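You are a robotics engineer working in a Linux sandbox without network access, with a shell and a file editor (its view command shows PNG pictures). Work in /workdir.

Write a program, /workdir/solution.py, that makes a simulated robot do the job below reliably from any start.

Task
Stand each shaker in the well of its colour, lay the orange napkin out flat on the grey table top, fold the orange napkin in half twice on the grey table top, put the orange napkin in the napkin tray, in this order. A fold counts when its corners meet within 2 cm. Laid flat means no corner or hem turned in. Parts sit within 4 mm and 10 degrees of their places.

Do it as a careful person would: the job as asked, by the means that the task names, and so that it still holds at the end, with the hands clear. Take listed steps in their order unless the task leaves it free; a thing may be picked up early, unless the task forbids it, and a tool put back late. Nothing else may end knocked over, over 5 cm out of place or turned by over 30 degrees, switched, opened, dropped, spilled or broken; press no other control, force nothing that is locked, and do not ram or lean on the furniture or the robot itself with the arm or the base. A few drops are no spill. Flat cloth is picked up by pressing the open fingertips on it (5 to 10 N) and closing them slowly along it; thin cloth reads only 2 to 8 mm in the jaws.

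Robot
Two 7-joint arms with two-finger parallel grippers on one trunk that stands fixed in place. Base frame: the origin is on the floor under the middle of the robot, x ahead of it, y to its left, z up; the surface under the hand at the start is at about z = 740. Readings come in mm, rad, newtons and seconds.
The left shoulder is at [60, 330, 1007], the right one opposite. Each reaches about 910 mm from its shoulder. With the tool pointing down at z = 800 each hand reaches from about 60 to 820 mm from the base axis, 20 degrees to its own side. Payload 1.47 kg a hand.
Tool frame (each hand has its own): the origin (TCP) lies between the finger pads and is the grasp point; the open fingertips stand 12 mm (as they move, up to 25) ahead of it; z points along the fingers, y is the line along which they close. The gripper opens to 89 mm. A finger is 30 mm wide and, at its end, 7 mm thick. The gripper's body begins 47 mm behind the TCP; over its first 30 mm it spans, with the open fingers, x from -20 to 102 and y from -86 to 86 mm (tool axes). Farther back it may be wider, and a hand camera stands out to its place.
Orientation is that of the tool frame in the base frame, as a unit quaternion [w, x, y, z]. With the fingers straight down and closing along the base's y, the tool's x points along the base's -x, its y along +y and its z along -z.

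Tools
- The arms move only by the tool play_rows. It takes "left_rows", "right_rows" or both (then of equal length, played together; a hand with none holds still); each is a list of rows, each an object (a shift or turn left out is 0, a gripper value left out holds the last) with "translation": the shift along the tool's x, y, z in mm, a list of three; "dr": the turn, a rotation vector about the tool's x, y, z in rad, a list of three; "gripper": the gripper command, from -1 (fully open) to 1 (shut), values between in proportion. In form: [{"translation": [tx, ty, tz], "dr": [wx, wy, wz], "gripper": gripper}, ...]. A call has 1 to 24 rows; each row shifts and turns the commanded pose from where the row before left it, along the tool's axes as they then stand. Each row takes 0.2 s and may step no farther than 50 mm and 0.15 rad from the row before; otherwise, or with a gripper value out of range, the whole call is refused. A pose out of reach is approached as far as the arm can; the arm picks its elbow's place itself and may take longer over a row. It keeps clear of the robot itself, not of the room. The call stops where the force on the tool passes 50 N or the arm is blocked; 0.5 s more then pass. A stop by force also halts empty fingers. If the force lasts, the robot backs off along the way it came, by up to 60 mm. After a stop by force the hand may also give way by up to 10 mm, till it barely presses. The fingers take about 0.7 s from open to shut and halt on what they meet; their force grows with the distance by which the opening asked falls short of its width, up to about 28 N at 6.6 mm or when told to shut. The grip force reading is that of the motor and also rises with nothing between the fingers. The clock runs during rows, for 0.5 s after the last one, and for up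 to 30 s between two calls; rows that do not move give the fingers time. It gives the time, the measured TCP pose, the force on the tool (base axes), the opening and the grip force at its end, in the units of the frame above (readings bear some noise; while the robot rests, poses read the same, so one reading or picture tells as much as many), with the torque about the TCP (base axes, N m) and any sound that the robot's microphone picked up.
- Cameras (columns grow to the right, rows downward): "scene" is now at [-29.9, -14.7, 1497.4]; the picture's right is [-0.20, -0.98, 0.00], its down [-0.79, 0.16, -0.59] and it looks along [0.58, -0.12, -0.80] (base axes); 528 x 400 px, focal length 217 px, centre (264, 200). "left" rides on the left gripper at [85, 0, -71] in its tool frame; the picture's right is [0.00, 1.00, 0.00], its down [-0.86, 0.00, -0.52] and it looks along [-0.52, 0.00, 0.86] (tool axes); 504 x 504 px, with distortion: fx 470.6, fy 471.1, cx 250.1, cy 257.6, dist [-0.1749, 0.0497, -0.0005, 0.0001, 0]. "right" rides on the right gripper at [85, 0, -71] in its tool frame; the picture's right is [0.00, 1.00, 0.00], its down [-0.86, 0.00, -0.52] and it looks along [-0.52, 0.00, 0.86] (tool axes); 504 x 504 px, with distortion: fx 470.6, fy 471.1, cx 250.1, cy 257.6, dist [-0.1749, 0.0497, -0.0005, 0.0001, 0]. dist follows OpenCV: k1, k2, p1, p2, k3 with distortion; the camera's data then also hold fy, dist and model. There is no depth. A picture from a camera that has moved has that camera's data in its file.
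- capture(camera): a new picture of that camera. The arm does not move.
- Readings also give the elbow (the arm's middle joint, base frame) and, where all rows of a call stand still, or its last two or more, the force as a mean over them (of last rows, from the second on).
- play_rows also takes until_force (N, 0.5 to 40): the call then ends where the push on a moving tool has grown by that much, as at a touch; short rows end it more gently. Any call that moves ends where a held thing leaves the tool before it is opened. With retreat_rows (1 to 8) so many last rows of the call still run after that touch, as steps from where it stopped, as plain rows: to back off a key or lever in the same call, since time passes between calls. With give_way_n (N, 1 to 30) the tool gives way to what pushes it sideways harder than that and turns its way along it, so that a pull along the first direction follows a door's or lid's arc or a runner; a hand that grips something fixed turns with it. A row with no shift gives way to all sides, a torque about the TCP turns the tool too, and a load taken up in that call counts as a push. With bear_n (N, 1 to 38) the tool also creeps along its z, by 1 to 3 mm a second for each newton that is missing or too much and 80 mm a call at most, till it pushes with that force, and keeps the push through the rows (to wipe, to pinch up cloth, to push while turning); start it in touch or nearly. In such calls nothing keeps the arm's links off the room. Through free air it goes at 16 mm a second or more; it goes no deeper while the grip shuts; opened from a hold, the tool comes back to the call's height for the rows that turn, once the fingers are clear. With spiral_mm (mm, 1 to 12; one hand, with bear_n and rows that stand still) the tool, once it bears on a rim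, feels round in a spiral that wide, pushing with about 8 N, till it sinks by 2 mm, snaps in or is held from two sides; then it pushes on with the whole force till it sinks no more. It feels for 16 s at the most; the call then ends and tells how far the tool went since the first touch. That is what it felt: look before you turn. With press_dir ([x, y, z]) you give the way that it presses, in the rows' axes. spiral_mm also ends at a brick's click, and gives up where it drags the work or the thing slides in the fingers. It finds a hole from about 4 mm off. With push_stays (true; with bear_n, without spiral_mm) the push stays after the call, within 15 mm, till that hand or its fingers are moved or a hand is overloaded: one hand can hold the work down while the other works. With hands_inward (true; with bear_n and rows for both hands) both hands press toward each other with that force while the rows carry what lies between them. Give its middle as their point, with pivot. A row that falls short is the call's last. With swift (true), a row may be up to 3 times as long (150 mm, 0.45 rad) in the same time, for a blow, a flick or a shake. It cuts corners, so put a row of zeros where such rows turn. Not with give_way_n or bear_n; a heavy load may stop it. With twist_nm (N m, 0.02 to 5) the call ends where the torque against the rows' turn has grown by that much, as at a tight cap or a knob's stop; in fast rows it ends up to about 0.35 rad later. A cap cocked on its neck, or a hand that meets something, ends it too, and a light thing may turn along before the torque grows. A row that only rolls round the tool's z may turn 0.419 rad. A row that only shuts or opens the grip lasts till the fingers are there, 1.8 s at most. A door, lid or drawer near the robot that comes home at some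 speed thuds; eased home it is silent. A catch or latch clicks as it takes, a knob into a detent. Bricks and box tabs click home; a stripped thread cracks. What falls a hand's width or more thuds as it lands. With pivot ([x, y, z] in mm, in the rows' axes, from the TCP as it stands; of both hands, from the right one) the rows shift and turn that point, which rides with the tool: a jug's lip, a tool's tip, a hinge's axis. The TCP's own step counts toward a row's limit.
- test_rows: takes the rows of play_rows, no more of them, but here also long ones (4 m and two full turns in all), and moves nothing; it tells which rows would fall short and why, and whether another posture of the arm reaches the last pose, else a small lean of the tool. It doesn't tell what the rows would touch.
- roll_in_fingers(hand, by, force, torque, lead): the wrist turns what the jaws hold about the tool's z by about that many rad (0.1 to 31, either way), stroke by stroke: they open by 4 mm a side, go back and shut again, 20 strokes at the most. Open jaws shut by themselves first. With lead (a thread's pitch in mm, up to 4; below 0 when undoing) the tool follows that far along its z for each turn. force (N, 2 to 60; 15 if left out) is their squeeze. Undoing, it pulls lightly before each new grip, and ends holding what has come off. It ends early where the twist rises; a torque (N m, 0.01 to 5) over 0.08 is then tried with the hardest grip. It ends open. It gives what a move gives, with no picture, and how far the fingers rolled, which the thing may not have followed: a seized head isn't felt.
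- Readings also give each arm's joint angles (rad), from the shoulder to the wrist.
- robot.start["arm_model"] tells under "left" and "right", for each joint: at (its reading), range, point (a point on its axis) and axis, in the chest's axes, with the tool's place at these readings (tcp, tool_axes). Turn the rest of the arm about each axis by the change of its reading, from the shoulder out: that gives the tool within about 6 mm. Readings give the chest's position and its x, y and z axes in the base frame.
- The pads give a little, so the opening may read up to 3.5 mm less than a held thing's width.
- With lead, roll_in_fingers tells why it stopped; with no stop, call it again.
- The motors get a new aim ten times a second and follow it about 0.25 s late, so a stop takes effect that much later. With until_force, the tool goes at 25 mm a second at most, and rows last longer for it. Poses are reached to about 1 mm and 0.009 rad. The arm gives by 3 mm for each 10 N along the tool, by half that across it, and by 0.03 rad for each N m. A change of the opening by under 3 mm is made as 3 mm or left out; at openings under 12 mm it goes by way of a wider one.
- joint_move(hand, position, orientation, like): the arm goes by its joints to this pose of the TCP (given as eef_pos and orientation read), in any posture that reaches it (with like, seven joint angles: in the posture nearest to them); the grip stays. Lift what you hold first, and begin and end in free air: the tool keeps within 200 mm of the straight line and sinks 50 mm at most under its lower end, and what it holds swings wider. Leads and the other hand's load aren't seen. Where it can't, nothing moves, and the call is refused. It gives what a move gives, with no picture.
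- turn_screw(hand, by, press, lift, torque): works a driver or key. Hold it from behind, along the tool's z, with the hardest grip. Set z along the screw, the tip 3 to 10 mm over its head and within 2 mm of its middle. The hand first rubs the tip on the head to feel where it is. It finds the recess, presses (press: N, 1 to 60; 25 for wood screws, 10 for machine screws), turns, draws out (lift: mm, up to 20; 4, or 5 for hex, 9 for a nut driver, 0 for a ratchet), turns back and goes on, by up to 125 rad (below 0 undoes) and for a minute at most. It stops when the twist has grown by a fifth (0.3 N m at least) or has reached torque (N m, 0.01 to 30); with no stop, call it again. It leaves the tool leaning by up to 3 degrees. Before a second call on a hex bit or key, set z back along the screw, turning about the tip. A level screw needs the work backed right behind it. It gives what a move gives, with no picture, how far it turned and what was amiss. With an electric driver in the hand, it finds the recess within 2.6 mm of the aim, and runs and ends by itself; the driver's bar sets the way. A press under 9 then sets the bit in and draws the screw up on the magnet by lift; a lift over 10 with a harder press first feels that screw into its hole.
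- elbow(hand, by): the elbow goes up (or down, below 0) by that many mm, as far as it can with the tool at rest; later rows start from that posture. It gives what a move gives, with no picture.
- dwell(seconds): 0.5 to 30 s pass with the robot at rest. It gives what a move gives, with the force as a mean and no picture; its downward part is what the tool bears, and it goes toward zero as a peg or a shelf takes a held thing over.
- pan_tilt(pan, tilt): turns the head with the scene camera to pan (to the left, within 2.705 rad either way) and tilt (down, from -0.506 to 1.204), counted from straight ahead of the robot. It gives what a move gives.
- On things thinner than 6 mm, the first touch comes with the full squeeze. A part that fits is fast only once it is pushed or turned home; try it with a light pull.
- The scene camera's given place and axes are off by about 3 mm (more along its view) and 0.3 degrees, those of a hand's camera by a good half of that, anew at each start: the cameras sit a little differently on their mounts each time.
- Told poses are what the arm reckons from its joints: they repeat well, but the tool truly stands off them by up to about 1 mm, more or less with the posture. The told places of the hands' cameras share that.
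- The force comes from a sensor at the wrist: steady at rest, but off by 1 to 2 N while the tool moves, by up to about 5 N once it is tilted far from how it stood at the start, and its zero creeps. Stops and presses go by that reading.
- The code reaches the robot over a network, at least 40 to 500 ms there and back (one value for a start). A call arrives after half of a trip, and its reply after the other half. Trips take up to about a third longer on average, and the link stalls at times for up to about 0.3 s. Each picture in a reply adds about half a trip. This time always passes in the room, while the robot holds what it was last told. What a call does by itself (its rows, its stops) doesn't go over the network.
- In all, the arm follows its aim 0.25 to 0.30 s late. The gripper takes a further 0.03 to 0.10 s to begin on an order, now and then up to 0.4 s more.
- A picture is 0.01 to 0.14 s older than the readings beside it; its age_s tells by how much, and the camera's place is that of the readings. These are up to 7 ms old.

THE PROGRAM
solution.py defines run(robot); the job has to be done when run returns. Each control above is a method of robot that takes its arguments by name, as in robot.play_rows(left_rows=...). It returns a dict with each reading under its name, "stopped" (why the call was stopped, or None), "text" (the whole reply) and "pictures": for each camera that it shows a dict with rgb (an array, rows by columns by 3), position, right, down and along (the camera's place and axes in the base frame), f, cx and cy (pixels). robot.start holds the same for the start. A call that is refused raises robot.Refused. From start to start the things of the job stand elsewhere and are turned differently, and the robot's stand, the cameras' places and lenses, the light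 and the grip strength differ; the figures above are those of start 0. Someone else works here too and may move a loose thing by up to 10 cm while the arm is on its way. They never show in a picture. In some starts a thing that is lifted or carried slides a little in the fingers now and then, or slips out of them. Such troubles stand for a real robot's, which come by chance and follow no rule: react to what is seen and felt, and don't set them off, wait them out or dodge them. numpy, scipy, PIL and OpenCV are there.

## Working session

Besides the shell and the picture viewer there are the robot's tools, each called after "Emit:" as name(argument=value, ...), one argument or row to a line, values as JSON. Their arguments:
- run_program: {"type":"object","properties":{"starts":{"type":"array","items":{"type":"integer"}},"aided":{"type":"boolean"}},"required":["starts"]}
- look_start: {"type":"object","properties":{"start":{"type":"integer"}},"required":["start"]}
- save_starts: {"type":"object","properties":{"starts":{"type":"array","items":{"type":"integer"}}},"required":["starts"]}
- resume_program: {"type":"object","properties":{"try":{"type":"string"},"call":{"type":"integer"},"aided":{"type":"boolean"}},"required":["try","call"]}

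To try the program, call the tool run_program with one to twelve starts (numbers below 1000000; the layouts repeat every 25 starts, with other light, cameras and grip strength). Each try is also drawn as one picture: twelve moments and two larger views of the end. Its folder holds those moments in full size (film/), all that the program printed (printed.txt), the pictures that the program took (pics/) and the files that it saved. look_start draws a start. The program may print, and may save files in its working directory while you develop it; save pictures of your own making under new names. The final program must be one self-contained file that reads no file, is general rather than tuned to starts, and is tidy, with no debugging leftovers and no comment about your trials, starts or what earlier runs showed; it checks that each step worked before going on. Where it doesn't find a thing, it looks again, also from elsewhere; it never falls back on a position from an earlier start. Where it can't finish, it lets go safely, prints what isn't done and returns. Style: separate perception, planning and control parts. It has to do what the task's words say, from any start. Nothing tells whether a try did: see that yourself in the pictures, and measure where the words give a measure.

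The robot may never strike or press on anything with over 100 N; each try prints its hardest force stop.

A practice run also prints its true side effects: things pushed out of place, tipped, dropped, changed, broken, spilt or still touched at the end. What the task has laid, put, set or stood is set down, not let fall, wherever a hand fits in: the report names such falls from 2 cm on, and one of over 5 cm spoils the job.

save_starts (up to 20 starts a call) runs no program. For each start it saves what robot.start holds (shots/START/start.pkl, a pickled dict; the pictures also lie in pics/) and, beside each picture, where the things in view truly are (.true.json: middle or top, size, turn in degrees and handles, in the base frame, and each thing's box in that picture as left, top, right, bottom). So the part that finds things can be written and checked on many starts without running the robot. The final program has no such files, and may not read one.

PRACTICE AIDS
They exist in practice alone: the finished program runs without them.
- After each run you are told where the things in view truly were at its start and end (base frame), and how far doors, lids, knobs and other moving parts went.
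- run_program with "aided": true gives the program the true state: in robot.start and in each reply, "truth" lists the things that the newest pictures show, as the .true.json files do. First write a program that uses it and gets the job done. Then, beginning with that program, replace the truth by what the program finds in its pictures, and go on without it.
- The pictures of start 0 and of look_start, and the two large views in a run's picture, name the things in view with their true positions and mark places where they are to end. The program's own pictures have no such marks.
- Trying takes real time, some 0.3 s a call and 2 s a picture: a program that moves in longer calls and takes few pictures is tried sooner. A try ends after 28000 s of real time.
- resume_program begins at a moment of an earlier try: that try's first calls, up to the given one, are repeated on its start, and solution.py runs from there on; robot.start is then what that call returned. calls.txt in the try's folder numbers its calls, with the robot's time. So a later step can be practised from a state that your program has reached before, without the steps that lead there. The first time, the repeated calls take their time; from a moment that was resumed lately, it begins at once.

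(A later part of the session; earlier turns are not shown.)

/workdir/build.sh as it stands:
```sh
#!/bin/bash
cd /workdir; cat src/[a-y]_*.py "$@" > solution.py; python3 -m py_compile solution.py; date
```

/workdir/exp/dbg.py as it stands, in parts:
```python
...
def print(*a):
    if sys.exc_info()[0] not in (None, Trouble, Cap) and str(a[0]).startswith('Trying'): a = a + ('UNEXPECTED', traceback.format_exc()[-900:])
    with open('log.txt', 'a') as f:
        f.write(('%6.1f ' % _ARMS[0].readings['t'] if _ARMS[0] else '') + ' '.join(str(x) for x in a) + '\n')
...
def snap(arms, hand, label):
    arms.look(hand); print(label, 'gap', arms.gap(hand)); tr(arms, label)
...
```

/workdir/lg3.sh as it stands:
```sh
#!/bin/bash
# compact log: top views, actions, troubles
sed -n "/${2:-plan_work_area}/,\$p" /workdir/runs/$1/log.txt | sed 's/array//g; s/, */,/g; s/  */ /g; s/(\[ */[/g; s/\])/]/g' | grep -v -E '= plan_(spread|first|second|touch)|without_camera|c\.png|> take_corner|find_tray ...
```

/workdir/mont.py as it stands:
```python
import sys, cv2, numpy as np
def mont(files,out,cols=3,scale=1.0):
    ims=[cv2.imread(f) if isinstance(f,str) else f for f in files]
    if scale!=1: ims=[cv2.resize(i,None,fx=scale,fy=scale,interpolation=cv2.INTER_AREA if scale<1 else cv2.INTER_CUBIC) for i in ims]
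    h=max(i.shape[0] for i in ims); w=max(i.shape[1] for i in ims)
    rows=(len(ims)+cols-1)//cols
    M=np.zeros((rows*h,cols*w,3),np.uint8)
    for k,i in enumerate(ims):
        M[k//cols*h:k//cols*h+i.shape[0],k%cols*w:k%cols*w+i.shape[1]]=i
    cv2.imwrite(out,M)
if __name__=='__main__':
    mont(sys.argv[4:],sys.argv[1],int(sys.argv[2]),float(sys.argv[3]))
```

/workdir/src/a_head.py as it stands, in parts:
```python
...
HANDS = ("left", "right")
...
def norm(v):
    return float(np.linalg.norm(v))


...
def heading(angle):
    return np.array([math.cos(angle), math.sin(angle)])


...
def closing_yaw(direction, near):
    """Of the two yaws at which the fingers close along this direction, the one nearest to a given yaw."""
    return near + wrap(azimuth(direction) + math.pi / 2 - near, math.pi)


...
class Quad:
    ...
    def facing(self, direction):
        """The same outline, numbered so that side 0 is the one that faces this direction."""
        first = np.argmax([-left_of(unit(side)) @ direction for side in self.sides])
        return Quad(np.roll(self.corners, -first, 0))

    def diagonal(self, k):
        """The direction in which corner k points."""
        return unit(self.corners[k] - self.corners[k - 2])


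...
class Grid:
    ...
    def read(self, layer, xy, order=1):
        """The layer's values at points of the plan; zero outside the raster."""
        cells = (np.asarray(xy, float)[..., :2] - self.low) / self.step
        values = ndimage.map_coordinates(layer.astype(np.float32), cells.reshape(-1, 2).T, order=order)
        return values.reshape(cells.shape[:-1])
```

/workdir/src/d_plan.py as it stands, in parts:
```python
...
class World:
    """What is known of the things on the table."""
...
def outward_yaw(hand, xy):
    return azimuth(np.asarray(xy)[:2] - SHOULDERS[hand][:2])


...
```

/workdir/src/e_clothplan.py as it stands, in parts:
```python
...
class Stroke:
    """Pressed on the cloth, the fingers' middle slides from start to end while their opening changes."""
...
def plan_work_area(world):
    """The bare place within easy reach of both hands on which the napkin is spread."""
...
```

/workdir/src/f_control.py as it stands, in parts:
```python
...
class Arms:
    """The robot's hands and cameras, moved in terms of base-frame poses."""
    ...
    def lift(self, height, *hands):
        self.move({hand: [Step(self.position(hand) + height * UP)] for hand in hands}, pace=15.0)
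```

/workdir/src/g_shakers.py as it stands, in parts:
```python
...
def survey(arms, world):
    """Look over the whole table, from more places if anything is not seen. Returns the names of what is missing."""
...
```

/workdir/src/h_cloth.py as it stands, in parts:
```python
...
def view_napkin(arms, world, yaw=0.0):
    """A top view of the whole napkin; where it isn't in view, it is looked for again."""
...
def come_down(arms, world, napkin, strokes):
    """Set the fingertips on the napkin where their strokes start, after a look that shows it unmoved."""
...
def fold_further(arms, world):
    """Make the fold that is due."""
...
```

```bash
cd /workdir && ./lg3.sh 078_start59 plan_work_area 150 | grep -v TRUTH | sed '/TROUBLE/,$d' | sed -E 's/ dents \[[^]]*\]//' | cut -c1-120; grep -h -A1 PROTR runs/078*/log.txt | cut -c1-130;  grep -h "low look" runs/078*/log.txt | cut -c1-170
```

```text
 180.1 = plan_work_area Slab(centre=[402.,-36.],yaw=0.3490658503988659,size=(273.0,273.0),top=740.0)
 180.1 = plan_stand_retreat [130. 20.]
 180.1 > slide_stand call 103 [0.0]
 228.1 = plan_work_area Slab(centre=[394.,-84.],yaw=0.0,size=(273.0,273.0),top=740.0)
 228.1 = plan_stand_retreat None
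 238.6 n0238.png area 0.355 len [224.6 129.8 114.7 222.7] gaps [68.9 3.3 24.4 0.4] rum 6872
 238.6 > hang_and_lay call 127 []
 335.1 n0335.png area 0.628 len [182.7 249. 199.6 248. ] gaps [ 2.6 19.1 35.5 1.2] rum 2112
 335.1 > hang_and_lay call 164 []
 418.4 n0418.png area 0.976 len [264.8 268.6 275.2 270.6] gaps [ 3.1 9.8 12.6 11.8] rum 32
 426.2 = corner_flaws ([3.3,11.9,11.5,11.3],[0.3,8.2,0. ,0.8])
 426.2 > touch_up call 205 ['stroke',corner=1,gap=11)]
 444.3 > touch_up call 213 ['stroke',corner=2,gap=11)]
 460.2 > touch_up call 221 ['stroke',corner=3,gap=11)]
 489.8 n0489.png area 0.994 len [267.2 268.4 275.5 272.9] gaps [3. 0.4 4.4 0.6] rum 0
 497.4 = corner_flaws ([3.3,0.6,4. ,0.7],[0.3,4.3,0. ,0. ])
 504.4 n0504.png area 0.994 len [267.4 268.5 275.8 273. ] gaps [3.1 0.8 4. 0.9] rum 0
 509.2 n0509.png area 0.996 len [267.8 268.5 275.5 273.5] gaps [3.2 0.5 3.9 0.9] rum 0
 509.2 > make_fold call 245 []
 513.3 SWING left refused [ 364.3 400. 1125.3] [395.7 39.9 870. ] [-0.3,-1.0,-0.0,2.5,0.2,1.1,-0.4]
 563.1 n0563.png area 0.505 len [282.2 133.6 270.3 137. ] gaps [5.3 4.5 0.5 1. ] rum 14
 563.1 > hang_and_lay call 261 []
 625.8 STOPPED stopped in row 18 (right hand): the arm was blocked; the commanded pose is now the measured one
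 636.4 n0636.png area 0.459 len [249.6 136.4 277.9 129.9] gaps [13.4 6.3 15.1 14.6] rum 600
 636.4 > hang_and_lay call 294 []
 718.2 n0718.png area 0.469 len [274.1 124.5 267.1 137.8] gaps [14.8 7.1 12.5 6.3] rum 2075
 718.2 > hang_and_lay call 328 []
 796.8 n0796.png area 0.966 len [272.3 268.5 272.2 264.6] gaps [14.3 14.3 11.2 5.3] rum 0
 804.5 = corner_flaws ([13.6,14.3,11.4,5.1],[0. ,1.8,0. ,0. ])
 804.5 > touch_up call 366 ['stroke',corner=0,gap=13)]
 823.6 > touch_up call 374 ['stroke',corner=1,gap=14)]
 839.1 > touch_up call 382 ['stroke',corner=2,gap=11)]
 860.4 n0860.png area 0.989 len [272.4 270.1 270.6 269.4] gaps [3.7 0.9 4.7 4.5] rum 0
 868.1 = corner_flaws ([2.8,-0.2,4.3,4.3],[0. ,3.1,0. ,0. ])
 874.8 n0874.png area 0.987 len [272.2 269.6 270.6 269.7] gaps [3.3 0.8 4.2 4.7] rum 0
 879.5 n0879.png area 0.991 len [273.4 269.8 270.5 270.2] gaps [4.1 0.9 4.3 4.3] rum 0
 879.5 > make_fold call 403 []
 883.3 SWING left refused [ 364.3 400.1 1125.8] [393.1 39.1 870. ] [-0.3,-1.0,-0.0,2.5,0.2,1.1,-0.4]
 938.8 n0938.png area 0.509 len [279.7 136. 275. 135.2] gaps [1.1 6.6 2.2 2.1] rum 0
 942.3 n0942.png area 0.508 len [278.8 136.2 275.1 134.8] gaps [1.3 5.7 2.2 1.5] rum 0
 947.0 n0947.png area 0.510 len [280.7 135.8 275.3 135.6] gaps [0.9 6.9 3.2 2.1] rum 1
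 947.0 > flip_over call 423 []
 966.0 = corner_shift [0.4 5. ]
 979.8 n0979.png area 0.256 len [140.2 138.2 135.7 135.1] gaps [3.3 4.6 1.7 2.8] rum 599
 979.8 > press_hem call 438 []
1018.5 n1018.png area 0.251 len [138.1 137.4 133.8 135.3] gaps [4.5 3.2 0.6 4.6] rum 305
1018.5 low look [330.1 67.7] [-0.7 0.7] [(6.841304513069678e-05,'left'),(1.0846524253125767,'right')]
1023.7 PROTRUSION 10.9 [496.7 -89.1 844.5]
1023.7 > put_in_tray call 458 []
1050.1 = trailing_angle 0.46267280689991575
1050.1 true angle 0.44
1054.1 = trailing_angle 0.26925091806436985
1054.1 true angle 0.34
1058.0 = trailing_angle -0.03538857328293643
1058.0 true angle 0.14
1073.0 n1073.png area 0.264 len [142.2 139.8 133.9 142. ] gaps [3.7 3.8 1. 2. ] rum 204
1088.0 > slide_stand call 498 [-0.0]
 498.2    PROTRUSION 16.1 [476.  -90.2 844.7]
 498.2    TRUTH low [[322, 74, 741], [324, 80, 741], [324, 76, 751], [321, 71, 741]] 0.27 757.0 sides [6, 11, 12, 3] diag 10 9
--
 522.9    PROTRUSION 1.8 [ 486.5 -100.2  844.3]
 522.9    TRUTH low [[330, 57, 742], [332, 63, 741], [327, 49, 747], [330, 56, 741]] 0.27 755.0 sides [6, 16, 10, 1] diag 10 7
--
 469.7    PROTRUSION 9.8 [499.5 -90.1 845. ]
 469.7    TRUTH low [[325, 58, 742], [328, 60, 742], [329, 54, 751], [327, 56, 741]] 0.27 753.0 sides [4, 11, 10, 3] diag 11 4
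--
1023.7    PROTRUSION 10.9 [496.7 -89.1 844.5]
1023.7    TRUTH low [[329, 58, 742], [329, 66, 741], [330, 53, 749], [333, 51, 741]] 0.26 758.0 sides [8, 15, 9, 8] diag 9 16
--
 431.5    PROTRUSION 10.4 [ 488.4 -100.   844.3]
 431.5    TRUTH low [[332, 63, 742], [335, 67, 741], [336, 61, 750], [334, 57, 741]] 0.27 756.0 sides [5, 11, 10, 6] diag 9 10
--
 643.9    PROTRUSION 21.1 [592.8  58.9 845.4]
 643.9    TRUTH low [[427, 214, 741], [429, 217, 744], [431, 208, 752], [429, 215, 741]] 0.27 755.0 sides [5, 12, 13, 2] diag 13 4
 493.2 low look [323.5  81.2] [-0.7  0.7] [(0.0021760790889812725, 'left'), (1.2674610762530953, 'right')]
 515.1 low look [324.8  63.6] [-0.7  0.7] [(2.1696361229309653e-06, 'left'), (1.138357933970194, 'right')]
 462.5 low look [327.5  60.9] [-0.8  0.7] [(0.0014950349415204422, 'left'), (1.01919451946898, 'right')]
1018.5 low look [330.1  67.7] [-0.7  0.7] [(6.841304513069678e-05, 'left'), (1.0846524253125767, 'right')]
 423.8 low look [333.7  69.6] [-0.7  0.7] [(0.0014860942490905783, 'left'), (1.1970718383403383, 'right')]
 638.8 low look [426. 218.] [-0.7  0.7] [(0.061830200045947456, 'left'), (1.2074561717983021, 'right')]
```

```bash
cd /workdir && T(){ grep -A1 "$2.png" runs/078_start$1/log.txt | grep TRUTH | cut -c1-150; }; T 56 n0475; T 59 n0563; T 54 n0459; T 54 n0489; T 56 n0911; T 56 n0950; T 57 n0801; T 57 n0837; T 55 n0404; T 55 n0437; T 55 n0516; T 55 n0868; T 55 n1067;  sed -n '/call 267/,/call 280/p' runs/078_start54/log.txt | cut -c1-200 | grep -E "rub|carry|STOP|Try"; sed -n '/call 436/,/call 451/p' runs/078_start56/log.txt | cut -c1-200 | grep -E "rub|carry|STOP|Try";  sed -n '/call 460/,/call 476/p' runs/078_start57/log.txt | cut -c1-200 | grep -E "rub|carry|STOP|Try"; sed -n '/call 423/,/call 438/p' runs/078_start59/log.txt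 | cut -c1-200 | grep -E "rub|carry|STOP|Try"
cd runs; python3 ../mont.py ../m0.png 4 1.0 078_start54/n0466.png 078_start54/n0489.png 078_start54/n0552.png 078_start54/n0622.png 078_start56/n0475.png 078_start56/n0549.png 078_start56/n0918.png 078_start56/n0950.png 078_start57/n0808.png 078_start57/n0837.png 078_start59/n0563.png 078_start59/n0636.png
```

```text
 475.6    TRUTH  [[333, 61, 741], [332, 45, 747], [331, -226, 746], [329, -216, 745]] 0.51 755.0 sides [17, 271, 10, 277] diag 287 261
 563.1    TRUTH  [[331, 48, 749], [332, -217, 750], [336, -229, 746], [331, 45, 747]] 0.53 753.0 sides [265, 13, 274, 4] diag 277 262
 459.5    TRUTH  [[331, 56, 741], [332, 46, 750], [329, -225, 746], [331, -220, 745]] 0.51 753.0 sides [13, 271, 5, 276] diag 281 266
 489.0    TRUTH  [[340, 50, 741], [343, 39, 750], [331, -212, 741], [338, -209, 742]] 0.49 763.0 sides [15, 251, 8, 259] diag 262 248
 911.0    TRUTH  [[332, 55, 741], [332, 43, 747], [329, -227, 750], [333, -219, 746]] 0.52 752.0 sides [13, 270, 10, 274] diag 282 262
 950.2    TRUTH  [[335, 60, 741], [335, 49, 748], [341, 57, 747], [337, -113, 742]] 0.32 774.0 sides [13, 10, 170, 173] diag 9 162
 801.8    TRUTH  [[314, -196, 747], [320, -193, 741], [321, 81, 742], [319, 75, 748]] 0.49 756.0 sides [9, 274, 9, 271] diag 277 268
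 837.3    TRUTH  [[336, 72, 764], [308, -60, 742], [322, 82, 743], [319, 76, 748]] 0.31 775.0 sides [137, 143, 8, 24] diag 27 137
 404.2    TRUTH  [[250, 69, 741], [249, -201, 747], [522, -214, 741], [508, 45, 741]] 1.0 747.0 sides [270, 273, 259, 259] diag 393 357
 437.6    TRUTH  [[251, 70, 741], [249, -201, 747], [522, -214, 741], [507, 42, 741]] 0.99 748.0 sides [271, 273, 256, 258] diag 393 354
 516.5    TRUTH  [[254, 57, 741], [240, -216, 745], [500, -247, 741], [508, 11, 741]] 0.98 755.0 sides [273, 262, 258, 258] diag 391 351
 868.3    TRUTH  [[269, 35, 741], [246, -232, 746], [516, -261, 741], [523, -2, 741]] 0.98 747.0 sides [268, 272, 259, 257] diag 386 360
1067.4    TRUTH  [[272, 36, 744], [256, -223, 746], [527, -247, 741], [538, 26, 741]] 0.98 753.0 sides [260, 272, 273, 266] diag 381 376
 477.0    rub ('r', (52.0, 0.0), array([ 400.6, -175.2,  766.5]), 2.3, array([ 0.1, -1.6,  7.7]))
 480.9    rub ('r', (0.0, 52.0), array([ 398.8, -200.6,  763.6]), 52.3, array([0.4, 1.9, 4.1]))
 480.9 Trying again: the fingers do not hold all layers of the napkin
 931.7    rub ('r', (52.0, 0.0), array([ 401.1, -177.7,  766.4]), 12.4, array([-1.3, -2.5, 10.1]))
 935.8    carry ('r', array([-2.5, -0.2, -4.8]), 12.4)
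 939.7    carry ('r', array([-0.1,  0.4,  0.2]), 12.8)
 818.8    rub ('r', (52.0, 0.0), array([ 382.2, -150.9,  766.2]), 10.9, array([-0.2, -1.8,  7.8]))
 822.4    carry ('r', array([-2.6, -0.5, -3.4]), 10.5)
 825.4    carry ('r', array([ 0.6, -0.2, -0.1]), 10.5)
 960.6    rub ('r', (52.0, 0.0), array([ 399.2, -179.7,  766.2]), 4.8, array([-0.3, -2.9,  9.1]))
 964.9    carry ('r', array([-1.6,  1. , -4. ]), 3.6)
 969.0    carry ('r', array([-0.1, -0.3, -0.2]), 3.6)
```

View /workdir/m0.png

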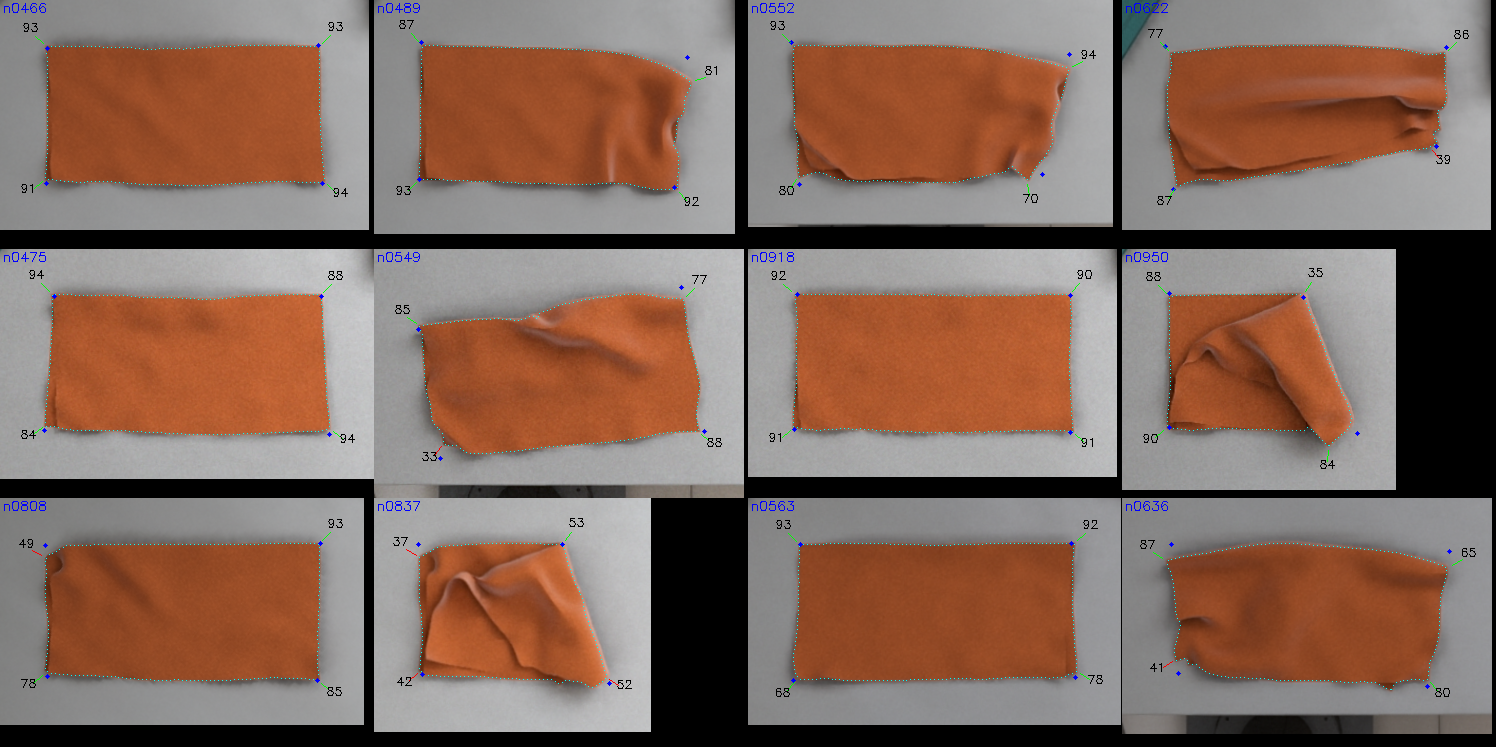

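```bash
cd /workdir && cat > t61.py <<'EOF'
import glob,re,numpy as np,ast
for f in sorted(glob.glob('runs/07*/log.txt')+glob.glob('runs/064*/log.txt')):
    L=open(f).read().split('\n')
    for i,l in enumerate(L):
        if '> make_fold' in l:
            before=next((x for x in L[i::-1] if 'TRUTH' in x),None)
            if before is None: continue
            cb=np.array(ast.literal_eval(re.search(r'(\[\[.*?\]\])',before).group(1)),float)
            blk=[]
            for x in L[i+1:]:
                blk.append(x)
                if 'TRUTH' in x or 'Trying' in x: break
            if 'TRUTH' not in blk[-1]: print(f[5:-8],blk[-1][:80]); continue
            c=np.array(ast.literal_eval(re.search(r'(\[\[.*?\]\])',blk[-1]).group(1)),float)
            near=np.argsort(cb[:,0])[:2]; far=np.argsort(cb[:,0])[2:]
            near=near[np.argsort(-cb[near,1])]; far=far[np.argsort(-cb[far,1])]
            yaw=np.degrees(np.arctan2(*(cb[far].mean(0)-cb[near].mean(0))[1::-1]))
            d=c[near]-c[far]
            rub=[x for x in blk if ' rub ' in x][0]
            g=re.findall(r'\]\), ([\d.]+), array',rub)
            # flip
            fl=''
            for j in range(i+1,min(len(L),i+30)):
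                if '> flip_over' in L[j]:
                    r=[x for x in L[j:j+6] if ' rub ' in x]
                    if r: fl=r[0].split("rub ('")[1][0]+' '+re.findall(r'\]\), ([\d.]+), array',r[0])[0]
                    t=next((x for x in L[j:] if 'TRUTH' in x),None)
                    if t:
                        c2=np.array(ast.literal_eval(re.search(r'(\[\[.*?\]\])',t).group(1)),float); fl+=' d=%.0f'%np.linalg.norm(c2[:,None]-c2[None],axis=-1).max()
                    break
                if '> hang' in L[j]: break
            print(f[5:-8],'t',l[:6],'dur %.0f'%(float(blk[-1][:6])-float(l[:6])),'mid',cb.mean(0)[:2].round(),'yaw %.0f'%yaw,'top-bot L',d[0].astype(int),'R',d[1].astype(int),g,'refused' if any('SWING' in x for x in blk) else '', '| flip',fl)
EOF
python3 t61.py
```

```text
064_start0 t  380.9 dur 39 mid [ 390. -100.] yaw 4 top-bot L [-3  4  2] R [1 6 5] ['4.0', '2.0']  | flip r 4.8 d=23
064_start13 t  333.2 dur 39 mid [393. -75.] yaw -0 top-bot L [-2  7  1] R [-6  8  6] ['2.0', '2.0']  | flip r 8.2 d=17
064_start14 t  313.6 dur 42 mid [ 398. -111.] yaw 7 top-bot L [-2  1  2] R [-4  1  4] ['1.9', '1.9']  | flip r 6.5 d=8
064_start17 t  438.2 dur 36 mid [376. -97.] yaw 1 top-bot L [0 0 8] R [-1  5  7] ['2.2', '2.2']  | flip r 4.0 d=25
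064_start22 t  305.2 dur 40 mid [ 463. -149.] yaw 0 top-bot L [-1  6  2] R [-3  5  6] ['1.9', '1.9']  | flip r 8.3 d=23
064_start24 t  275.7 dur 44 mid [395. -94.] yaw -4 top-bot L [-1  5  4] R [ 2  5 10] ['1.9', '2.4']  | flip r 5.2 d=15
064_start9 t  428.4 dur 47 mid [389.  -8.] yaw 10 top-bot L [  0 -20   8] R [ 4 -9  1] ['1.9', '1.9']  | flip r 3.1 d=284
064_start9 t  822.6 dur 38 mid [400. -17.] yaw 9 top-bot L [-1  3 16] R [-7 17  0] ['1.9', '1.9']  | flip r 6.5 d=27
071_start33 t  319.1 dur 32 mid [448. -84.] yaw 2 top-bot L [ 3 -9  9] R [ 2 -9  0] ['2.0', '2.0']  | flip r 7.3 d=47
071_start37 t  441.5 dur 50 mid [ 391. -211.] yaw -1 top-bot L [-3  6  0] R [-2  5  9] ['2.0', '2.0']  | flip r 6.4 d=16
071_start43 t  652.8 dur 37 mid [499. 112.] yaw 0 top-bot L [-2  5  0] R [-1  3  6] ['2.0', '2.0']  | flip l 6.4 d=18
071_start45 t  237.3 dur 40 mid [418. -87.] yaw 5 top-bot L [-1  6  3] R [-1  6  4] ['1.9', '1.9']  | flip r 13.5 d=153
071_start45 t  586.5 dur 35 mid [404. -77.] yaw 1 top-bot L [-3  4  0] R [-8  8  5] ['1.9', '1.9']  | flip r 8.4 d=33
076_start33 t  505.2 dur 40 mid [460. -70.] yaw 0 top-bot L [-5 -3  2] R [ 2  2 11] ['2.0', '2.0'] refused | flip r 5.9 d=28
076_start48 t  553.3 dur 47 mid [487.  66.] yaw 0 top-bot L [-2 -1  2] R [5 6 4] ['1.9', '1.9'] refused | flip l 8.3 d=24
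078_start51 t  369.0 dur 49 mid [395. -73.] yaw 1 top-bot L [2 1 1] R [-1  5  7] ['2.0', '2.0'] refused | flip r 4.8 d=20
078_start52 t  389.7 dur 54 mid [388. -60.] yaw 5 top-bot L [-2  2  0] R [1 4 7] ['2.0', '2.0'] refused | flip r 6.8 d=17
078_start53 t  356.0 dur 40 mid [398. -75.] yaw 1 top-bot L [-1  3  1] R [-2  5  6] ['1.9', '1.9'] refused | flip r 7.9 d=15
078_start54 t  414.8 dur 45 mid [399. -92.] yaw 2 top-bot L [  1 -10   9] R [-2 -5  1] ['2.0', '2.0'] refused | flip r 2.3 d=262
078_start56 t  423.0 dur 53 mid [397. -86.] yaw 1 top-bot L [ -1 -16   6] R [  2 -10   1] ['2.0', '2.0'] refused | flip 
078_start56 t  855.7 dur 55 mid [394. -72.] yaw 4 top-bot L [  0 -12   6] R [-4 -8  4] ['2.0', '2.0'] refused | flip r 12.4 d=173
078_start57 t  761.9 dur 40 mid [377. -50.] yaw -2 top-bot L [-2 -6  6] R [-6 -3  6] ['2.0', '2.0'] refused | flip r 10.9 d=143
078_start59 t  509.2 dur 54 mid [396. -80.] yaw -2 top-bot L [0 3 2] R [-4 12  4] ['2.0', '2.0'] refused | flip 
078_start59 t  879.5 dur 59 mid [394. -82.] yaw -0 top-bot L [-5  7  3] R [-7  7  5] ['2.0', '2.0'] refused | flip r 4.8 d=18
078_start66 t  311.8 dur 46 mid [392. -84.] yaw -1 top-bot L [-3  6  1] R [-4  5  6] ['2.0', '2.0'] refused | flip r 5.6 d=19
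078_start73 t  528.0 dur 47 mid [507.  88.] yaw -8 top-bot L [-5  0  5] R [-4  5  8] ['2.0', '2.0']  | flip l 6.9 d=30
```

```bash
cd /workdir && sed -i "s/'top-bot L'/'order',''.join(map(str,[near[0],near[1],far[1],far[0]])),'diag %d'%(np.linalg.norm(cb[near[0]]-cb[far[1]])-np.linalg.norm(cb[near[1]]-cb[far[0]])),'top-bot L'/" t61.py && python3 t61.py | sed -E "s/ dur.*yaw/ yaw/; s/\['[^]]*\]//; s/refused//" | sort -k7,7
```

```text
064_start0 t  380.9 yaw 4 order 0123 diag 11 top-bot L [-3  4  2] R [1 6 5]   | flip r 4.8 d=23
064_start13 t  333.2 yaw -0 order 0123 diag 5 top-bot L [-2  7  1] R [-6  8  6]   | flip r 8.2 d=17
064_start14 t  313.6 yaw 7 order 0123 diag 0 top-bot L [-2  1  2] R [-4  1  4]   | flip r 6.5 d=8
064_start17 t  438.2 yaw 1 order 0123 diag 2 top-bot L [0 0 8] R [-1  5  7]   | flip r 4.0 d=25
064_start22 t  305.2 yaw 0 order 0123 diag 6 top-bot L [-1  6  2] R [-3  5  6]   | flip r 8.3 d=23
064_start24 t  275.7 yaw -4 order 0123 diag 7 top-bot L [-1  5  4] R [ 2  5 10]   | flip r 5.2 d=15
071_start37 t  441.5 yaw -1 order 0123 diag 9 top-bot L [-3  6  0] R [-2  5  9]   | flip r 6.4 d=16
071_start43 t  652.8 yaw 0 order 0123 diag 5 top-bot L [-2  5  0] R [-1  3  6]   | flip l 6.4 d=18
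071_start45 t  237.3 yaw 5 order 0123 diag 10 top-bot L [-1  6  3] R [-1  6  4]   | flip r 13.5 d=153
076_start33 t  505.2 yaw 0 order 0123 diag 2 top-bot L [-5 -3  2] R [ 2  2 11]   | flip r 5.9 d=28
076_start48 t  553.3 yaw 0 order 0123 diag 7 top-bot L [-2 -1  2] R [5 6 4]   | flip l 8.3 d=24
078_start51 t  369.0 yaw 1 order 0123 diag -2 top-bot L [2 1 1] R [-1  5  7]   | flip r 4.8 d=20
078_start52 t  389.7 yaw 5 order 0123 diag 3 top-bot L [-2  2  0] R [1 4 7]   | flip r 6.8 d=17
078_start53 t  356.0 yaw 1 order 0123 diag 6 top-bot L [-1  3  1] R [-2  5  6]   | flip r 7.9 d=15
078_start59 t  509.2 yaw -2 order 0123 diag 11 top-bot L [0 3 2] R [-4 12  4]   | flip 
078_start59 t  879.5 yaw -0 order 0123 diag 10 top-bot L [-5  7  3] R [-7  7  5]   | flip r 4.8 d=18
078_start66 t  311.8 yaw -1 order 0123 diag 7 top-bot L [-3  6  1] R [-4  5  6]   | flip r 5.6 d=19
078_start73 t  528.0 yaw -8 order 0123 diag 10 top-bot L [-5  0  5] R [-4  5  8]   | flip l 6.9 d=30
064_start9 t  428.4 yaw 10 order 1230 diag -18 top-bot L [  0 -20   8] R [ 4 -9  1]   | flip r 3.1 d=284
071_start33 t  319.1 yaw 2 order 1230 diag -16 top-bot L [ 3 -9  9] R [ 2 -9  0]   | flip r 7.3 d=47
078_start54 t  414.8 yaw 2 order 1230 diag -17 top-bot L [  1 -10   9] R [-2 -5  1]   | flip r 2.3 d=262
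078_start56 t  423.0 yaw 1 order 1230 diag -17 top-bot L [ -1 -16   6] R [  2 -10   1]   | flip 
078_start56 t  855.7 yaw 4 order 1230 diag -20 top-bot L [  0 -12   6] R [-4 -8  4]   | flip r 12.4 d=173
064_start9 t  822.6 yaw 9 order 2301 diag 12 top-bot L [-1  3 16] R [-7 17  0]   | flip r 6.5 d=27
071_start45 t  586.5 yaw 1 order 3012 diag 7 top-bot L [-3  4  0] R [-8  8  5]   | flip r 8.4 d=33
078_start57 t  761.9 yaw -2 order 3012 diag -11 top-bot L [-2 -6  6] R [-6 -3  6]   | flip r 10.9 d=143
```

```bash
cd /workdir && cat > exp/e90.py <<'EOF'
def skew_of(quad):
    q = quad.facing(heading(math.pi))
    a, b, c, d = q.corners
    return norm(a - c) - norm(b - d)
def squaring(world, quad, pull):
    k = int(np.linalg.norm(quad.corners[:2] - quad.corners[2:], axis=1).argmin())
    strokes = {}
    for hand, k in zip(HANDS, sorted((k, k + 2), key=lambda k: -quad.corners[k][1])):
        start = quad.corners[k] - 34.0 * quad.diagonal(k)
        strokes[hand] = Stroke(start, start + pull * quad.diagonal(k), closing_yaw(quad.diagonal(k), outward_yaw(hand, start)), (0.0, 0.0))
    return strokes
def run(robot):
    try:
        arms, world = Arms(robot), World()
        survey(arms, world); world.work_area = plan_work_area(world)
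        for pull in (9, 16, 24):
            napkin = view_napkin(arms, world); print('SKEW', skew_of(napkin.quad), napkin.quad.corners.tolist())
            if skew_of(napkin.quad) > -2: break
            strokes = squaring(world, napkin.quad, pull)
            come_down(arms, world, napkin, strokes)
            arms.rub(strokes, 6.0); snap(arms, 'left', 'pulled')
            arms.lift(25.0, *HANDS)
        napkin = view_napkin(arms, world); print('SKEW', skew_of(napkin.quad))
        fold_further(arms, world)
        view_napkin(arms, world)
        fold_further(arms, world)
        view_napkin(arms, world)
    except BaseException as t:
        print('TROUBLE', traceback.format_exc()[-700:])
EOF
./build.sh exp/dbg.py exp/e90.py; sed -n '245,250p' runs/078_start54/calls.txt | cut -c1-100
```

```text
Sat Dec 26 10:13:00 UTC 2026
245 395.0 s joint_move
246 397.1 s joint_move
247 398.4 s play_rows
248 398.5 s capture
249 401.7 s joint_move
250 405.1 s play_rows
```

Emit:
resume_program(
  try="078_start54",
  call=247,
  aided=true,
)

```text
start 54: the program ran to its end; ended at 527 s after 75 calls; force stops 0; side effects: none; picture: runs/079_start54/film.png
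truly, at the start (base frame, mm): cruet stand middle [767.0, -34.0, 751.0], turned -141.0 degrees; paprika shaker middle [447.0, -149.0, 772.0], turned 134.0 degrees; garlic shaker middle [537.0, 18.0, 772.0], turned 117.0 degrees; parsley shaker middle [599.0, 3.0, 772.0], turned -92.0 degrees; pepper shaker middle [730.0, -186.0, 772.0], turned -109.0 degrees; sea salt shaker middle [504.0, -79.0, 772.0], turned 24.0 degrees; orange napkin middle [334.0, -374.0, 755.0], its own corners [[297.0, -309.0, 741.0], [282.0, -446.0, 742.0], [393.0, -457.0, 741.0], [381.0, -258.0, 741.0]], 37% lying open; grey table top top [580.0, 175.0, 740.0], turned 90.0 degrees; napkin tray top [590.0, -370.0, 745.0], turned -90.0 degrees; napkin tray middle [590.0, -370.0, 752.0], turned -90.0 degrees; teal t-shirt middle [491.0, 310.0, 742.0], its own corners (two of the hem, then the upper outer ends) [[260.0, 143.0, 742.0], [260.0, 476.0, 742.0], [606.0, 562.0, 743.0], [606.0, 58.0, 743.0]], the middle of its top edge [694.0, 310.0, 742.0], 100% lying open
truly, at the end (base frame, mm): cruet stand middle [767.0, -34.0, 751.0], turned -141.0 degrees; orange napkin middle [395.0, -1.0, 743.0], its own corners [[329.0, 59.0, 741.0], [330.0, 59.0, 742.0], [328.0, 62.0, 750.0], [332.0, 59.0, 749.0]], 27% lying open; grey table top top [580.0, 175.0, 740.0], turned 90.0 degrees; teal t-shirt middle [491.0, 310.0, 742.0], its own corners (two of the hem, then the upper outer ends) [[260.0, 143.0, 742.0], [260.0, 476.0, 742.0], [606.0, 562.0, 743.0], [606.0, 58.0, 743.0]], the middle of its top edge [694.0, 310.0, 742.0], 100% lying open
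```

```bash
cd /workdir; sed 's/array//g; s/, */,/g; s/  */ /g' runs/079*/log.txt | grep -v -E "= plan|without" | cut -c1-190
```

```text
 408.8 = find_tray Slab(centre=([ 593.,-369.]),yaw=0.0,size=(196.0,196.0),top=764.0)
 408.8 = survey []
 417.8 n0417.png area 0.988 len [266.2 270.6 273.2 270.7] gaps [2. 0.3 1.3 0.4] dents [2.1 1.5 1. 1.5] rum 0 mid [402.1 -90.1] [([267,-230],0.03),([538,-224],0.16),([538,52],0.08),([267,40],
 417.8 TRUTH [[535,51,743],[265,37,749],[262,-232,741],[534,-225,741]] 0.99 750.0 sides [270,269,272,276] diag 393 376
 417.8 SKEW -9.425521680721204 [[265.992704941551,38.86370544383226],[267.5758573422472,-227.3369995156088],[538.1755680901312,-222.5156741376632],[536.4567535420017,50.70666232818084]]
 432.1 rub ('l',(0.0,0.0),([285.3,19.7,765.5]),0.0,([ 1.3,-1.4,5.2])) ('r',(0.0,0.0),([ 521.7,-203.4,766.2]),0.0,([-1.1,0.9,5.4]))
 432.1 pulled gap 0.0
 432.1 TRUTH pulled [[534,47,742],[260,41,749],[266,-233,741],[542,-229,741]] 1.0 750.0 sides [274,274,276,276] diag 388 390
 441.7 n0441.png area 1.004 len [269.5 274. 273.3 272.6] gaps [2.8 1.3 3.2 1.3] dents [1.5 1.3 1.4 1. ] rum 0 mid [404.2 -92.2] [([271,-230],0.03),([543,-229],0.2),([539,47],0.06),([266,42],
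 441.7 TRUTH [[535,46,743],[264,39,749],[265,-232,741],[540,-230,741]] 1.0 749.0 sides [271,271,275,276] diag 388 385
 441.7 SKEW 9.337334938478705 [[263.81128739357166,41.621261333665885],[271.36274844140917,-227.73955323513334],[545.3774055928357,-227.92528173192648],[536.3531351671049,45.24933510771989]]
 441.7 n0441.png area 1.004 len [269.6 274. 273.2 272.6] gaps [2.6 1.3 3.1 1.6] dents [2.1 1.2 1.1 1. ] rum 0 mid [404.2 -92.4] [([271,-231],0.04),([543,-229],0.12),([539,47],0.05),([266,42]
 441.7 TRUTH [[535,46,743],[264,39,749],[265,-232,741],[540,-230,741]] 1.0 749.0 sides [271,271,275,276] diag 388 385
 441.7 SKEW 9.405282297379756
 444.9 n0444.png area 1.002 len [269.3 273.7 273.3 272.4] gaps [2.8 0.8 3. 1.5] dents [1.5 1.1 1.2 0.9] rum 0 mid [404.2 -95. ] [([269,-233],0.06),([544,-231],0.14),([538,44],0.07),([265,38]
 444.9 TRUTH [[535,46,743],[264,39,749],[265,-232,741],[540,-230,741]] 1.0 749.0 sides [271,271,275,276] diag 388 385
 448.9 n0448.png area 1.004 len [269.9 274.1 272.9 272.6] gaps [1.9 0.9 2.6 1.5] dents [2.1 1.2 1.1 1. ] rum 0 mid [403. -90.9] [([269,-228],0.03),([542,-227],0.09),([538,48],0.06),([264,44]
 448.9 TRUTH [[535,46,743],[264,39,749],[265,-232,741],[540,-230,741]] 1.0 749.0 sides [271,271,275,276] diag 388 385
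 448.9 > make_fold call 34 []
 452.1 SWING left refused [ 364. 399.6 1126. ] [398.4 25.2 870. ] [-0.3,-1.0,-0.0,2.5,0.2,1.1,-0.4]
 470.6 rub ('l',(40.0,0.0),([400.3,24.5,766. ]),2.0,([-1.3,-0.2,8.7])) ('r',(40.0,0.0),([ 405.6,-212. ,766. ]),2.0,([ 0.2,-0.2,7.5]))
 474.4 carry ('l',([-0.3,0.2,-3.6]),2.0) ('r',([-1.2,-1.4,-2.7]),2.0)
 479.1 carry ('l',([-0.5,-1.6,0.7]),2.0) ('r',([ 0.3,-0.7,-0.4]),2.0)
 493.2 n0493.png area 0.504 len [274.3 136.4 269.7 136.4] gaps [5. 2.1 0. 1.4] dents [1.4 1.5 1. 1.7] rum 0 mid [399.6 -82.9] [([332,-222],0.35),([469,-218],0.06),([470,54],0.05),([336,53],0
 493.2 TRUTH [[331,53,741],[332,51,749],[329,-222,746],[333,-223,746]] 0.51 751.0 sides [8,273,4,276] diag 275 274
 496.0 n0496.png area 0.501 len [274.4 136.3 269. 135.5] gaps [4.9 1.7 0.5 1.1] dents [1.5 1.7 0.8 1.6] rum 0 mid [399.5 -85.3] [([333,-224],0.15),([469,-220],0.06),([469,51],0.06),([336,50]
 496.0 TRUTH [[331,53,741],[332,51,749],[329,-222,746],[333,-223,746]] 0.51 751.0 sides [8,273,4,276] diag 275 274
 499.9 n0499.png area 0.504 len [274.6 136.6 270.4 135.7] gaps [5.1 2.1 0.8 2. ] dents [1.3 1.4 0.9 2.3] rum 0 mid [398.3 -81.5] [([331,-220],0.32),([468,-217],0.07),([468,56],0.05),([334,55
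 499.9 TRUTH [[331,53,741],[332,51,749],[329,-222,746],[333,-223,746]] 0.51 751.0 sides [8,273,4,276] diag 275 274
 499.9 > flip_over call 54 []
 510.7 rub ('r',(52.0,0.0),([ 400.5,-174.6,766.5]),4.3,([ 1.1,-1.1,8.1]))
 514.3 carry ('r',([-1.7,-1.3,-5.2]),4.3)
 515.2 n0515c.png area 0.195 cut len [154.6 56.6 127.2 153.6] gaps [14.4 3.2 5.1 0.3] dents [ 8.7 71.8 0.7 1.9] rum 615 mid [416. -5.7] [([469,59],0.11),([329,59],0.45)]
 515.2 = corner_shift [2.9 6.6]
 517.5 carry ('r',([-0.3,1. ,0.5]),4.3)
 527.1 n0527.png area 0.254 len [138.9 137.2 135.2 135.4] gaps [1.4 3.1 2.2 1.4] dents [1. 0.6 0.8 1.1] rum 243 mid [402.1 -3.7] [([338,-76],0.34),([473,-66],0.2),([467,66],0.14),([332,63],0
 527.1 TRUTH [[329,59,741],[330,59,742],[328,62,750],[332,59,749]] 0.27 755.0 sides [1,9,5,9] diag 10 7
```

```bash
cd /workdir && cat > t62.py <<'EOF'
import glob,re,numpy as np,ast
R=[]
for f in sorted(glob.glob('runs/07*/log.txt')+glob.glob('runs/064*/log.txt')):
    L=open(f).read().split('\n')
    for i,l in enumerate(L):
        if '> make_fold' in l:
            before=next((x for x in L[i::-1] if 'TRUTH' in x),None)
            q=next((x for x in L[i::-1] if 'without_camera' in x),None)
            if before is None or q is None: continue
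            q=np.array(re.findall(r'-?\d+\.\d*',q.split('Quad')[1]),float).reshape(4,2)
            cb=np.array(ast.literal_eval(re.search(r'(\[\[.*?\]\])',before).group(1)),float)
            t=next((x for x in L[i+1:] if 'TRUTH' in x or 'Trying' in x),'')
            if 'TRUTH' not in t: continue
            c=np.array(ast.literal_eval(re.search(r'(\[\[.*?\]\])',t).group(1)),float)
            near=np.argsort(cb[:,0])[:2]; far=np.argsort(cb[:,0])[2:]
            near=near[np.argsort(-cb[near,1])]; far=far[np.argsort(-cb[far,1])]
            d=c[near]-c[far]
            qn=np.argsort(q[:,0])[:2]; qf=np.argsort(q[:,0])[2:]; qn=qn[np.argsort(-q[qn,1])]; qf=qf[np.argsort(-q[qf,1])]
            sk=np.linalg.norm(q[qn[0]]-q[qf[1]])-np.linalg.norm(q[qn[1]]-q[qf[0]])
            tk=np.linalg.norm(cb[near[0]]-cb[far[1]])-np.linalg.norm(cb[near[1]]-cb[far[0]])
            R.append((sk,tk,d[0,1],d[1,1],f[5:-8]))
for r in sorted(R): print('%6.1f true %6.1f  dyL %4.0f dyR %4.0f %s'%r)
A=np.array([r[:4] for r in R]); print(np.polyfit(A[:,0],A[:,2:4].mean(1),1), np.polyfit(A[:,0],A[:,1],1))
EOF
python3 t62.py
```

```text
 -15.4 true  -17.7  dyL  -16 dyR  -10 078_start56
 -15.0 true  -18.3  dyL  -20 dyR   -9 064_start9
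 -12.0 true  -16.1  dyL   -9 dyR   -9 071_start33
 -10.3 true  -20.4  dyL  -12 dyR   -8 078_start56
  -8.7 true    2.8  dyL   -3 dyR    2 076_start33
  -8.2 true  -17.6  dyL  -10 dyR   -5 078_start54
  -7.6 true  -12.0  dyL   -6 dyR   -3 078_start57
  -1.3 true   10.7  dyL    0 dyR    5 078_start73
   1.5 true    2.1  dyL    0 dyR    5 064_start17
   2.5 true    7.0  dyL   -1 dyR    6 076_start48
   2.9 true    3.8  dyL    2 dyR    4 078_start52
   3.7 true    7.5  dyL    5 dyR    5 064_start24
   4.6 true   -2.1  dyL    1 dyR    5 078_start51
   5.1 true    7.7  dyL    6 dyR    5 078_start66
   5.5 true   11.6  dyL    4 dyR    6 064_start0
   5.8 true   12.2  dyL    3 dyR   17 064_start9
   6.1 true    0.8  dyL    1 dyR    1 064_start14
   6.3 true    6.4  dyL    3 dyR    5 078_start53
   7.0 true    9.1  dyL    6 dyR    5 071_start37
   7.2 true   10.9  dyL    6 dyR    6 071_start45
   7.4 true    5.6  dyL    7 dyR    8 064_start13
   8.1 true    5.6  dyL    5 dyR    3 071_start43
   8.9 true   -2.1  dyL   -2 dyR    1 079_start54
  11.2 true    7.1  dyL    4 dyR    8 071_start45
  11.5 true    6.4  dyL    6 dyR    5 064_start22
  13.3 true   10.6  dyL    7 dyR    7 078_start59
  16.3 true   11.2  dyL    3 dyR   12 078_start59
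[ 0.67621138 -0.17249776] [ 1.00960358 -0.89145813]
```

```bash
cd /workdir && S(){ sed -n "/hang_and_lay call $2 /,/ TRUTH/p" runs/078_start$1/log.txt | sed 's/array//g; s/, */,/g; s/  */ /g' | grep -E "rub|TRUTH|pull_taut|STOP" | cut -c1-150; echo; }; S 54 280; S 54 312; S 56 237; S 56 270; S 59 261; S 59 294; S 59 328; S 56 326; S 55 371; S 55 407; S 55 494
```

```text
 503.1 rub ('l',(46.0,0.0),([379.3,4. ,766.3]),2.3,([-0.5,0.7,7.3]))
 518.5 rub ('r',(46.0,0.0),([ 357.9,-192.1,766.9]),2.3,([-1. ,-0.8,6.6]))
 525.7 = pull_taut 202.87781654879205
 542.8 rub ('l',(0.0,64.0),([277.4,39.8,760.9]),65.1,([ 0.7,-0.5,6.3])) ('r',(0.0,64.0),([ 287.9,-200.6,761.5]),64.7,([-0.5,0.7,7. ]))
 552.6 TRUTH [[267,44,741],[280,31,742],[264,-186,741],[289,-206,741]] 0.47 759.0 sides [18,218,32,251] diag 230 237

 566.2 rub ('l',(46.0,0.0),([373.1,20.8,766.1]),2.3,([1.3,0.6,7.8]))
 584.7 rub ('r',(46.0,0.0),([ 375.7,-209.8,766.8]),7.0,([-1.4,3.1,9.3]))
 596.8 = pull_taut 232.0
 612.3 rub ('l',(0.0,48.0),([521.1,49.1,764.7]),48.4,([-1.7,-1.4,7.1])) ('r',(0.0,48.0),([ 521.4,-217.2,766.1]),48.8,([-0.8,1.4,5.2]))
 622.5 TRUTH [[392,45,742],[410,27,742],[448,-219,744],[433,-215,750]] 0.45 770.0 sides [25,249,17,263] diag 270 243

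 492.6 rub ('l',(46.0,0.0),([370.9,14.7,766.4]),2.0,([-0.4,2. ,8. ]))
 509.8 rub ('r',(46.0,0.0),([ 355.7,-201.2,766.5]),1.6,([-2. ,-0.2,8.8]))
 519.3 = pull_taut 214.925
 536.4 rub ('l',(0.0,64.0),([270.3,46.7,761.9]),64.8,([0.6,0.1,5.3])) ('r',(0.0,64.0),([ 283.4,-204.7,761.7]),64.3,([-0.2,0.1,-0.2]))
 538.5 STOPPED stopped in row 2 (right hand): the arm was blocked (arm near the robot's body); the commanded pose is now the measured one
 549.3 TRUTH [[269,23,741],[261,41,741],[274,-217,741],[374,-105,741]] 0.49 777.0 sides [20,258,150,166] diag 240 185

 566.8 rub ('l',(46.0,0.0),([355.9,31.1,766.8]),2.4,([0.5,1.8,7.1]))
 583.3 rub ('r',(46.0,0.0),([ 395.6,-182.5,766.5]),2.0,([0.5,0.5,7.2]))
 594.4 = pull_taut 223.8
 611.3 rub ('l',(0.0,48.0),([516.4,45. ,765.1]),48.4,([-1.1,-0.7,6.2])) ('r',(0.0,48.0),([ 516.8,-213.3,765. ]),48.8,([-1.8,0.8,5.6]))
 622.0 TRUTH [[439,57,741],[415,44,741],[413,-220,741],[473,-151,740]] 0.47 764.0 sides [27,264,91,211] diag 278 203

 579.5 rub ('l',(46.0,0.0),([374.2,13.7,766.8]),2.4,([-1.7,0.6,8.2]))
 598.0 rub ('r',(46.0,0.0),([ 358.9,-200.3,766.6]),2.0,([0.3,1.1,2.4]))
 608.1 = pull_taut 212.0
 625.8 STOPPED stopped in row 18 (right hand): the arm was blocked; the commanded pose is now the measured one
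 625.8 rub ('l',(0.0,64.0),([276. ,48.3,762.3]),63.6,([0.2,0.2,1. ])) ('r',(0.0,64.0),([ 290.9,-194.8,767.9]),63.6,([-0.1,-0.8,0.9]))
 636.4 TRUTH [[274,56,741],[256,-197,745],[244,-161,742],[270,43,741]] 0.47 763.0 sides [254,38,206,14] diag 219 240

 653.2 rub ('l',(46.0,0.0),([356. ,29.2,766.2]),2.0,([0.7,1.7,8. ]))
 676.3 rub ('r',(46.0,0.0),([ 362.1,-200.8,766.6]),5.2,([-0.6,1.4,7.7]))
 689.5 = pull_taut 223.65
 706.5 rub ('l',(0.0,48.0),([516.3,45.2,764.6]),48.8,([-0.8,-1.8,6.2])) ('r',(0.0,48.0),([ 517.2,-215.2,764.7]),48.4,([-1.3,1. ,5.4]))
 718.2 TRUTH [[406,43,743],[409,-186,742],[394,-205,741],[450,59,750]] 0.46 766.0 sides [229,24,270,47] diag 248 249

 734.9 rub ('l',(46.0,0.0),([440.2,19.6,766.7]),1.6,([-0.8,0.9,7.7]))
 752.3 rub ('r',(46.0,0.0),([ 412.9,-194.8,766.3]),2.0,([ 0.8,-0.1,7.9]))
 764.1 = pull_taut 225.375
 783.1 rub ('l',(0.0,48.0),([270.9,45.7,764.5]),48.8,([ 0.5,-1. ,5.2])) ('r',(0.0,48.0),([ 286.1,-203. ,763.7]),48.4,([-2.4,0.4,8.5]))
 796.8 TRUTH [[272,50,741],[272,-203,746],[526,-212,741],[524,50,741]] 0.96 751.0 sides [253,254,262,252] diag 365 357

 681.7 rub ('l',(46.0,0.0),([333.9,-27.6,765.6]),2.0,([-0.8,1.3,8.5]))
 697.7 rub ('r',(46.0,0.0),([ 314.3,-249.2,765.9]),1.2,([0.3,2. ,6.6]))
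 703.6 rub ('r',(0.0,46.0),([ 312.5,-249.9,764.2]),46.4,([-1.2,-0.1,3.8]))
 716.3 rub ('r',(54.0,0.0),([ 318.3,-237.1,766. ]),2.0,([0.5,4.2,5.4]))
 724.4 = pull_taut 202.75
 740.9 rub ('l',(0.0,56.0),([278.5,37.7,762.5]),56.4,([ 0.7,-0.5,4.9])) ('r',(0.0,56.0),([ 281.8,-201.5,762.3]),56.4,([-1. ,-0.5,4.5]))
 750.9 TRUTH [[509,70,745],[269,42,741],[259,-213,745],[516,-196,741]] 0.93 760.0 sides [242,255,258,266] diag 378 343

 739.0 rub ('l',(46.0,0.0),([325.4,33.5,766. ]),1.6,([-0.6,1.6,8.6]))
 754.3 rub ('r',(46.0,0.0),([ 275.5,-163.2,765.8]),2.0,([-0.3,-1.9,9.8]))
 768.9 = pull_taut 241.025
 785.5 rub ('l',(0.0,64.0),([258.4,60.3,760.9]),64.8,([ 0.4,-0.5,6.3])) ('r',(0.0,64.0),([ 267.1,-220.4,761. ]),64.1,([ 0.6,-0.7,6.5]))
 797.0 TRUTH [[241,38,741],[263,-230,745],[496,-250,741],[497,10,741]] 0.94 757.0 sides [269,234,260,258] diag 385 335

 812.6 rub ('l',(46.0,0.0),([283.9,0.2,766.2]),2.0,([-1.2,1.1,7.5]))
 833.2 rub ('r',(46.0,0.0),([ 284.7,-200.6,766.1]),2.3,([-0.7,-0.4,12.8]))
 841.5 = pull_taut 204.475
 858.0 rub ('l',(0.0,64.0),([275.8,40.3,761.2]),64.8,([-0.2,-2. ,5.4])) ('r',(0.0,64.0),([ 275.4,-207.8,761. ]),64.4,([1.4,1.6,5.8]))
 868.3 TRUTH [[269,35,741],[246,-232,746],[516,-261,741],[523,-2,741]] 0.98 747.0 sides [268,272,259,257] diag 386 360

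 997.6 rub ('l',(46.0,0.0),([315.9,-3.5,765.8]),0.0,([-0.4,1. ,6.9]))
1001.6 rub ('l',(0.0,46.0),([300.5,13.9,764.6]),46.1,([ 0.8,-0.7,3.8]))
1014.5 rub ('l',(54.0,0.0),([308.9,3.3,765.9]),3.6,([-0.5,0.6,7.3]))
1030.8 rub ('r',(46.0,0.0),([ 276.4,-195.4,765.8]),2.3,([-1.4,2.1,13.4]))
1038.9 = pull_taut 201.0576129468112
1055.5 rub ('l',(0.0,64.0),([277.8,39.3,760.6]),65.2,([-0.3,-2. ,6.8])) ('r',(0.0,64.0),([ 278.5,-209.7,761.6]),61.9,([0.9,1.6,7. ]))
1067.4 TRUTH [[272,36,744],[256,-223,746],[527,-247,741],[538,26,741]] 0.98 753.0 sides [260,272,273,266] diag 381 376
```

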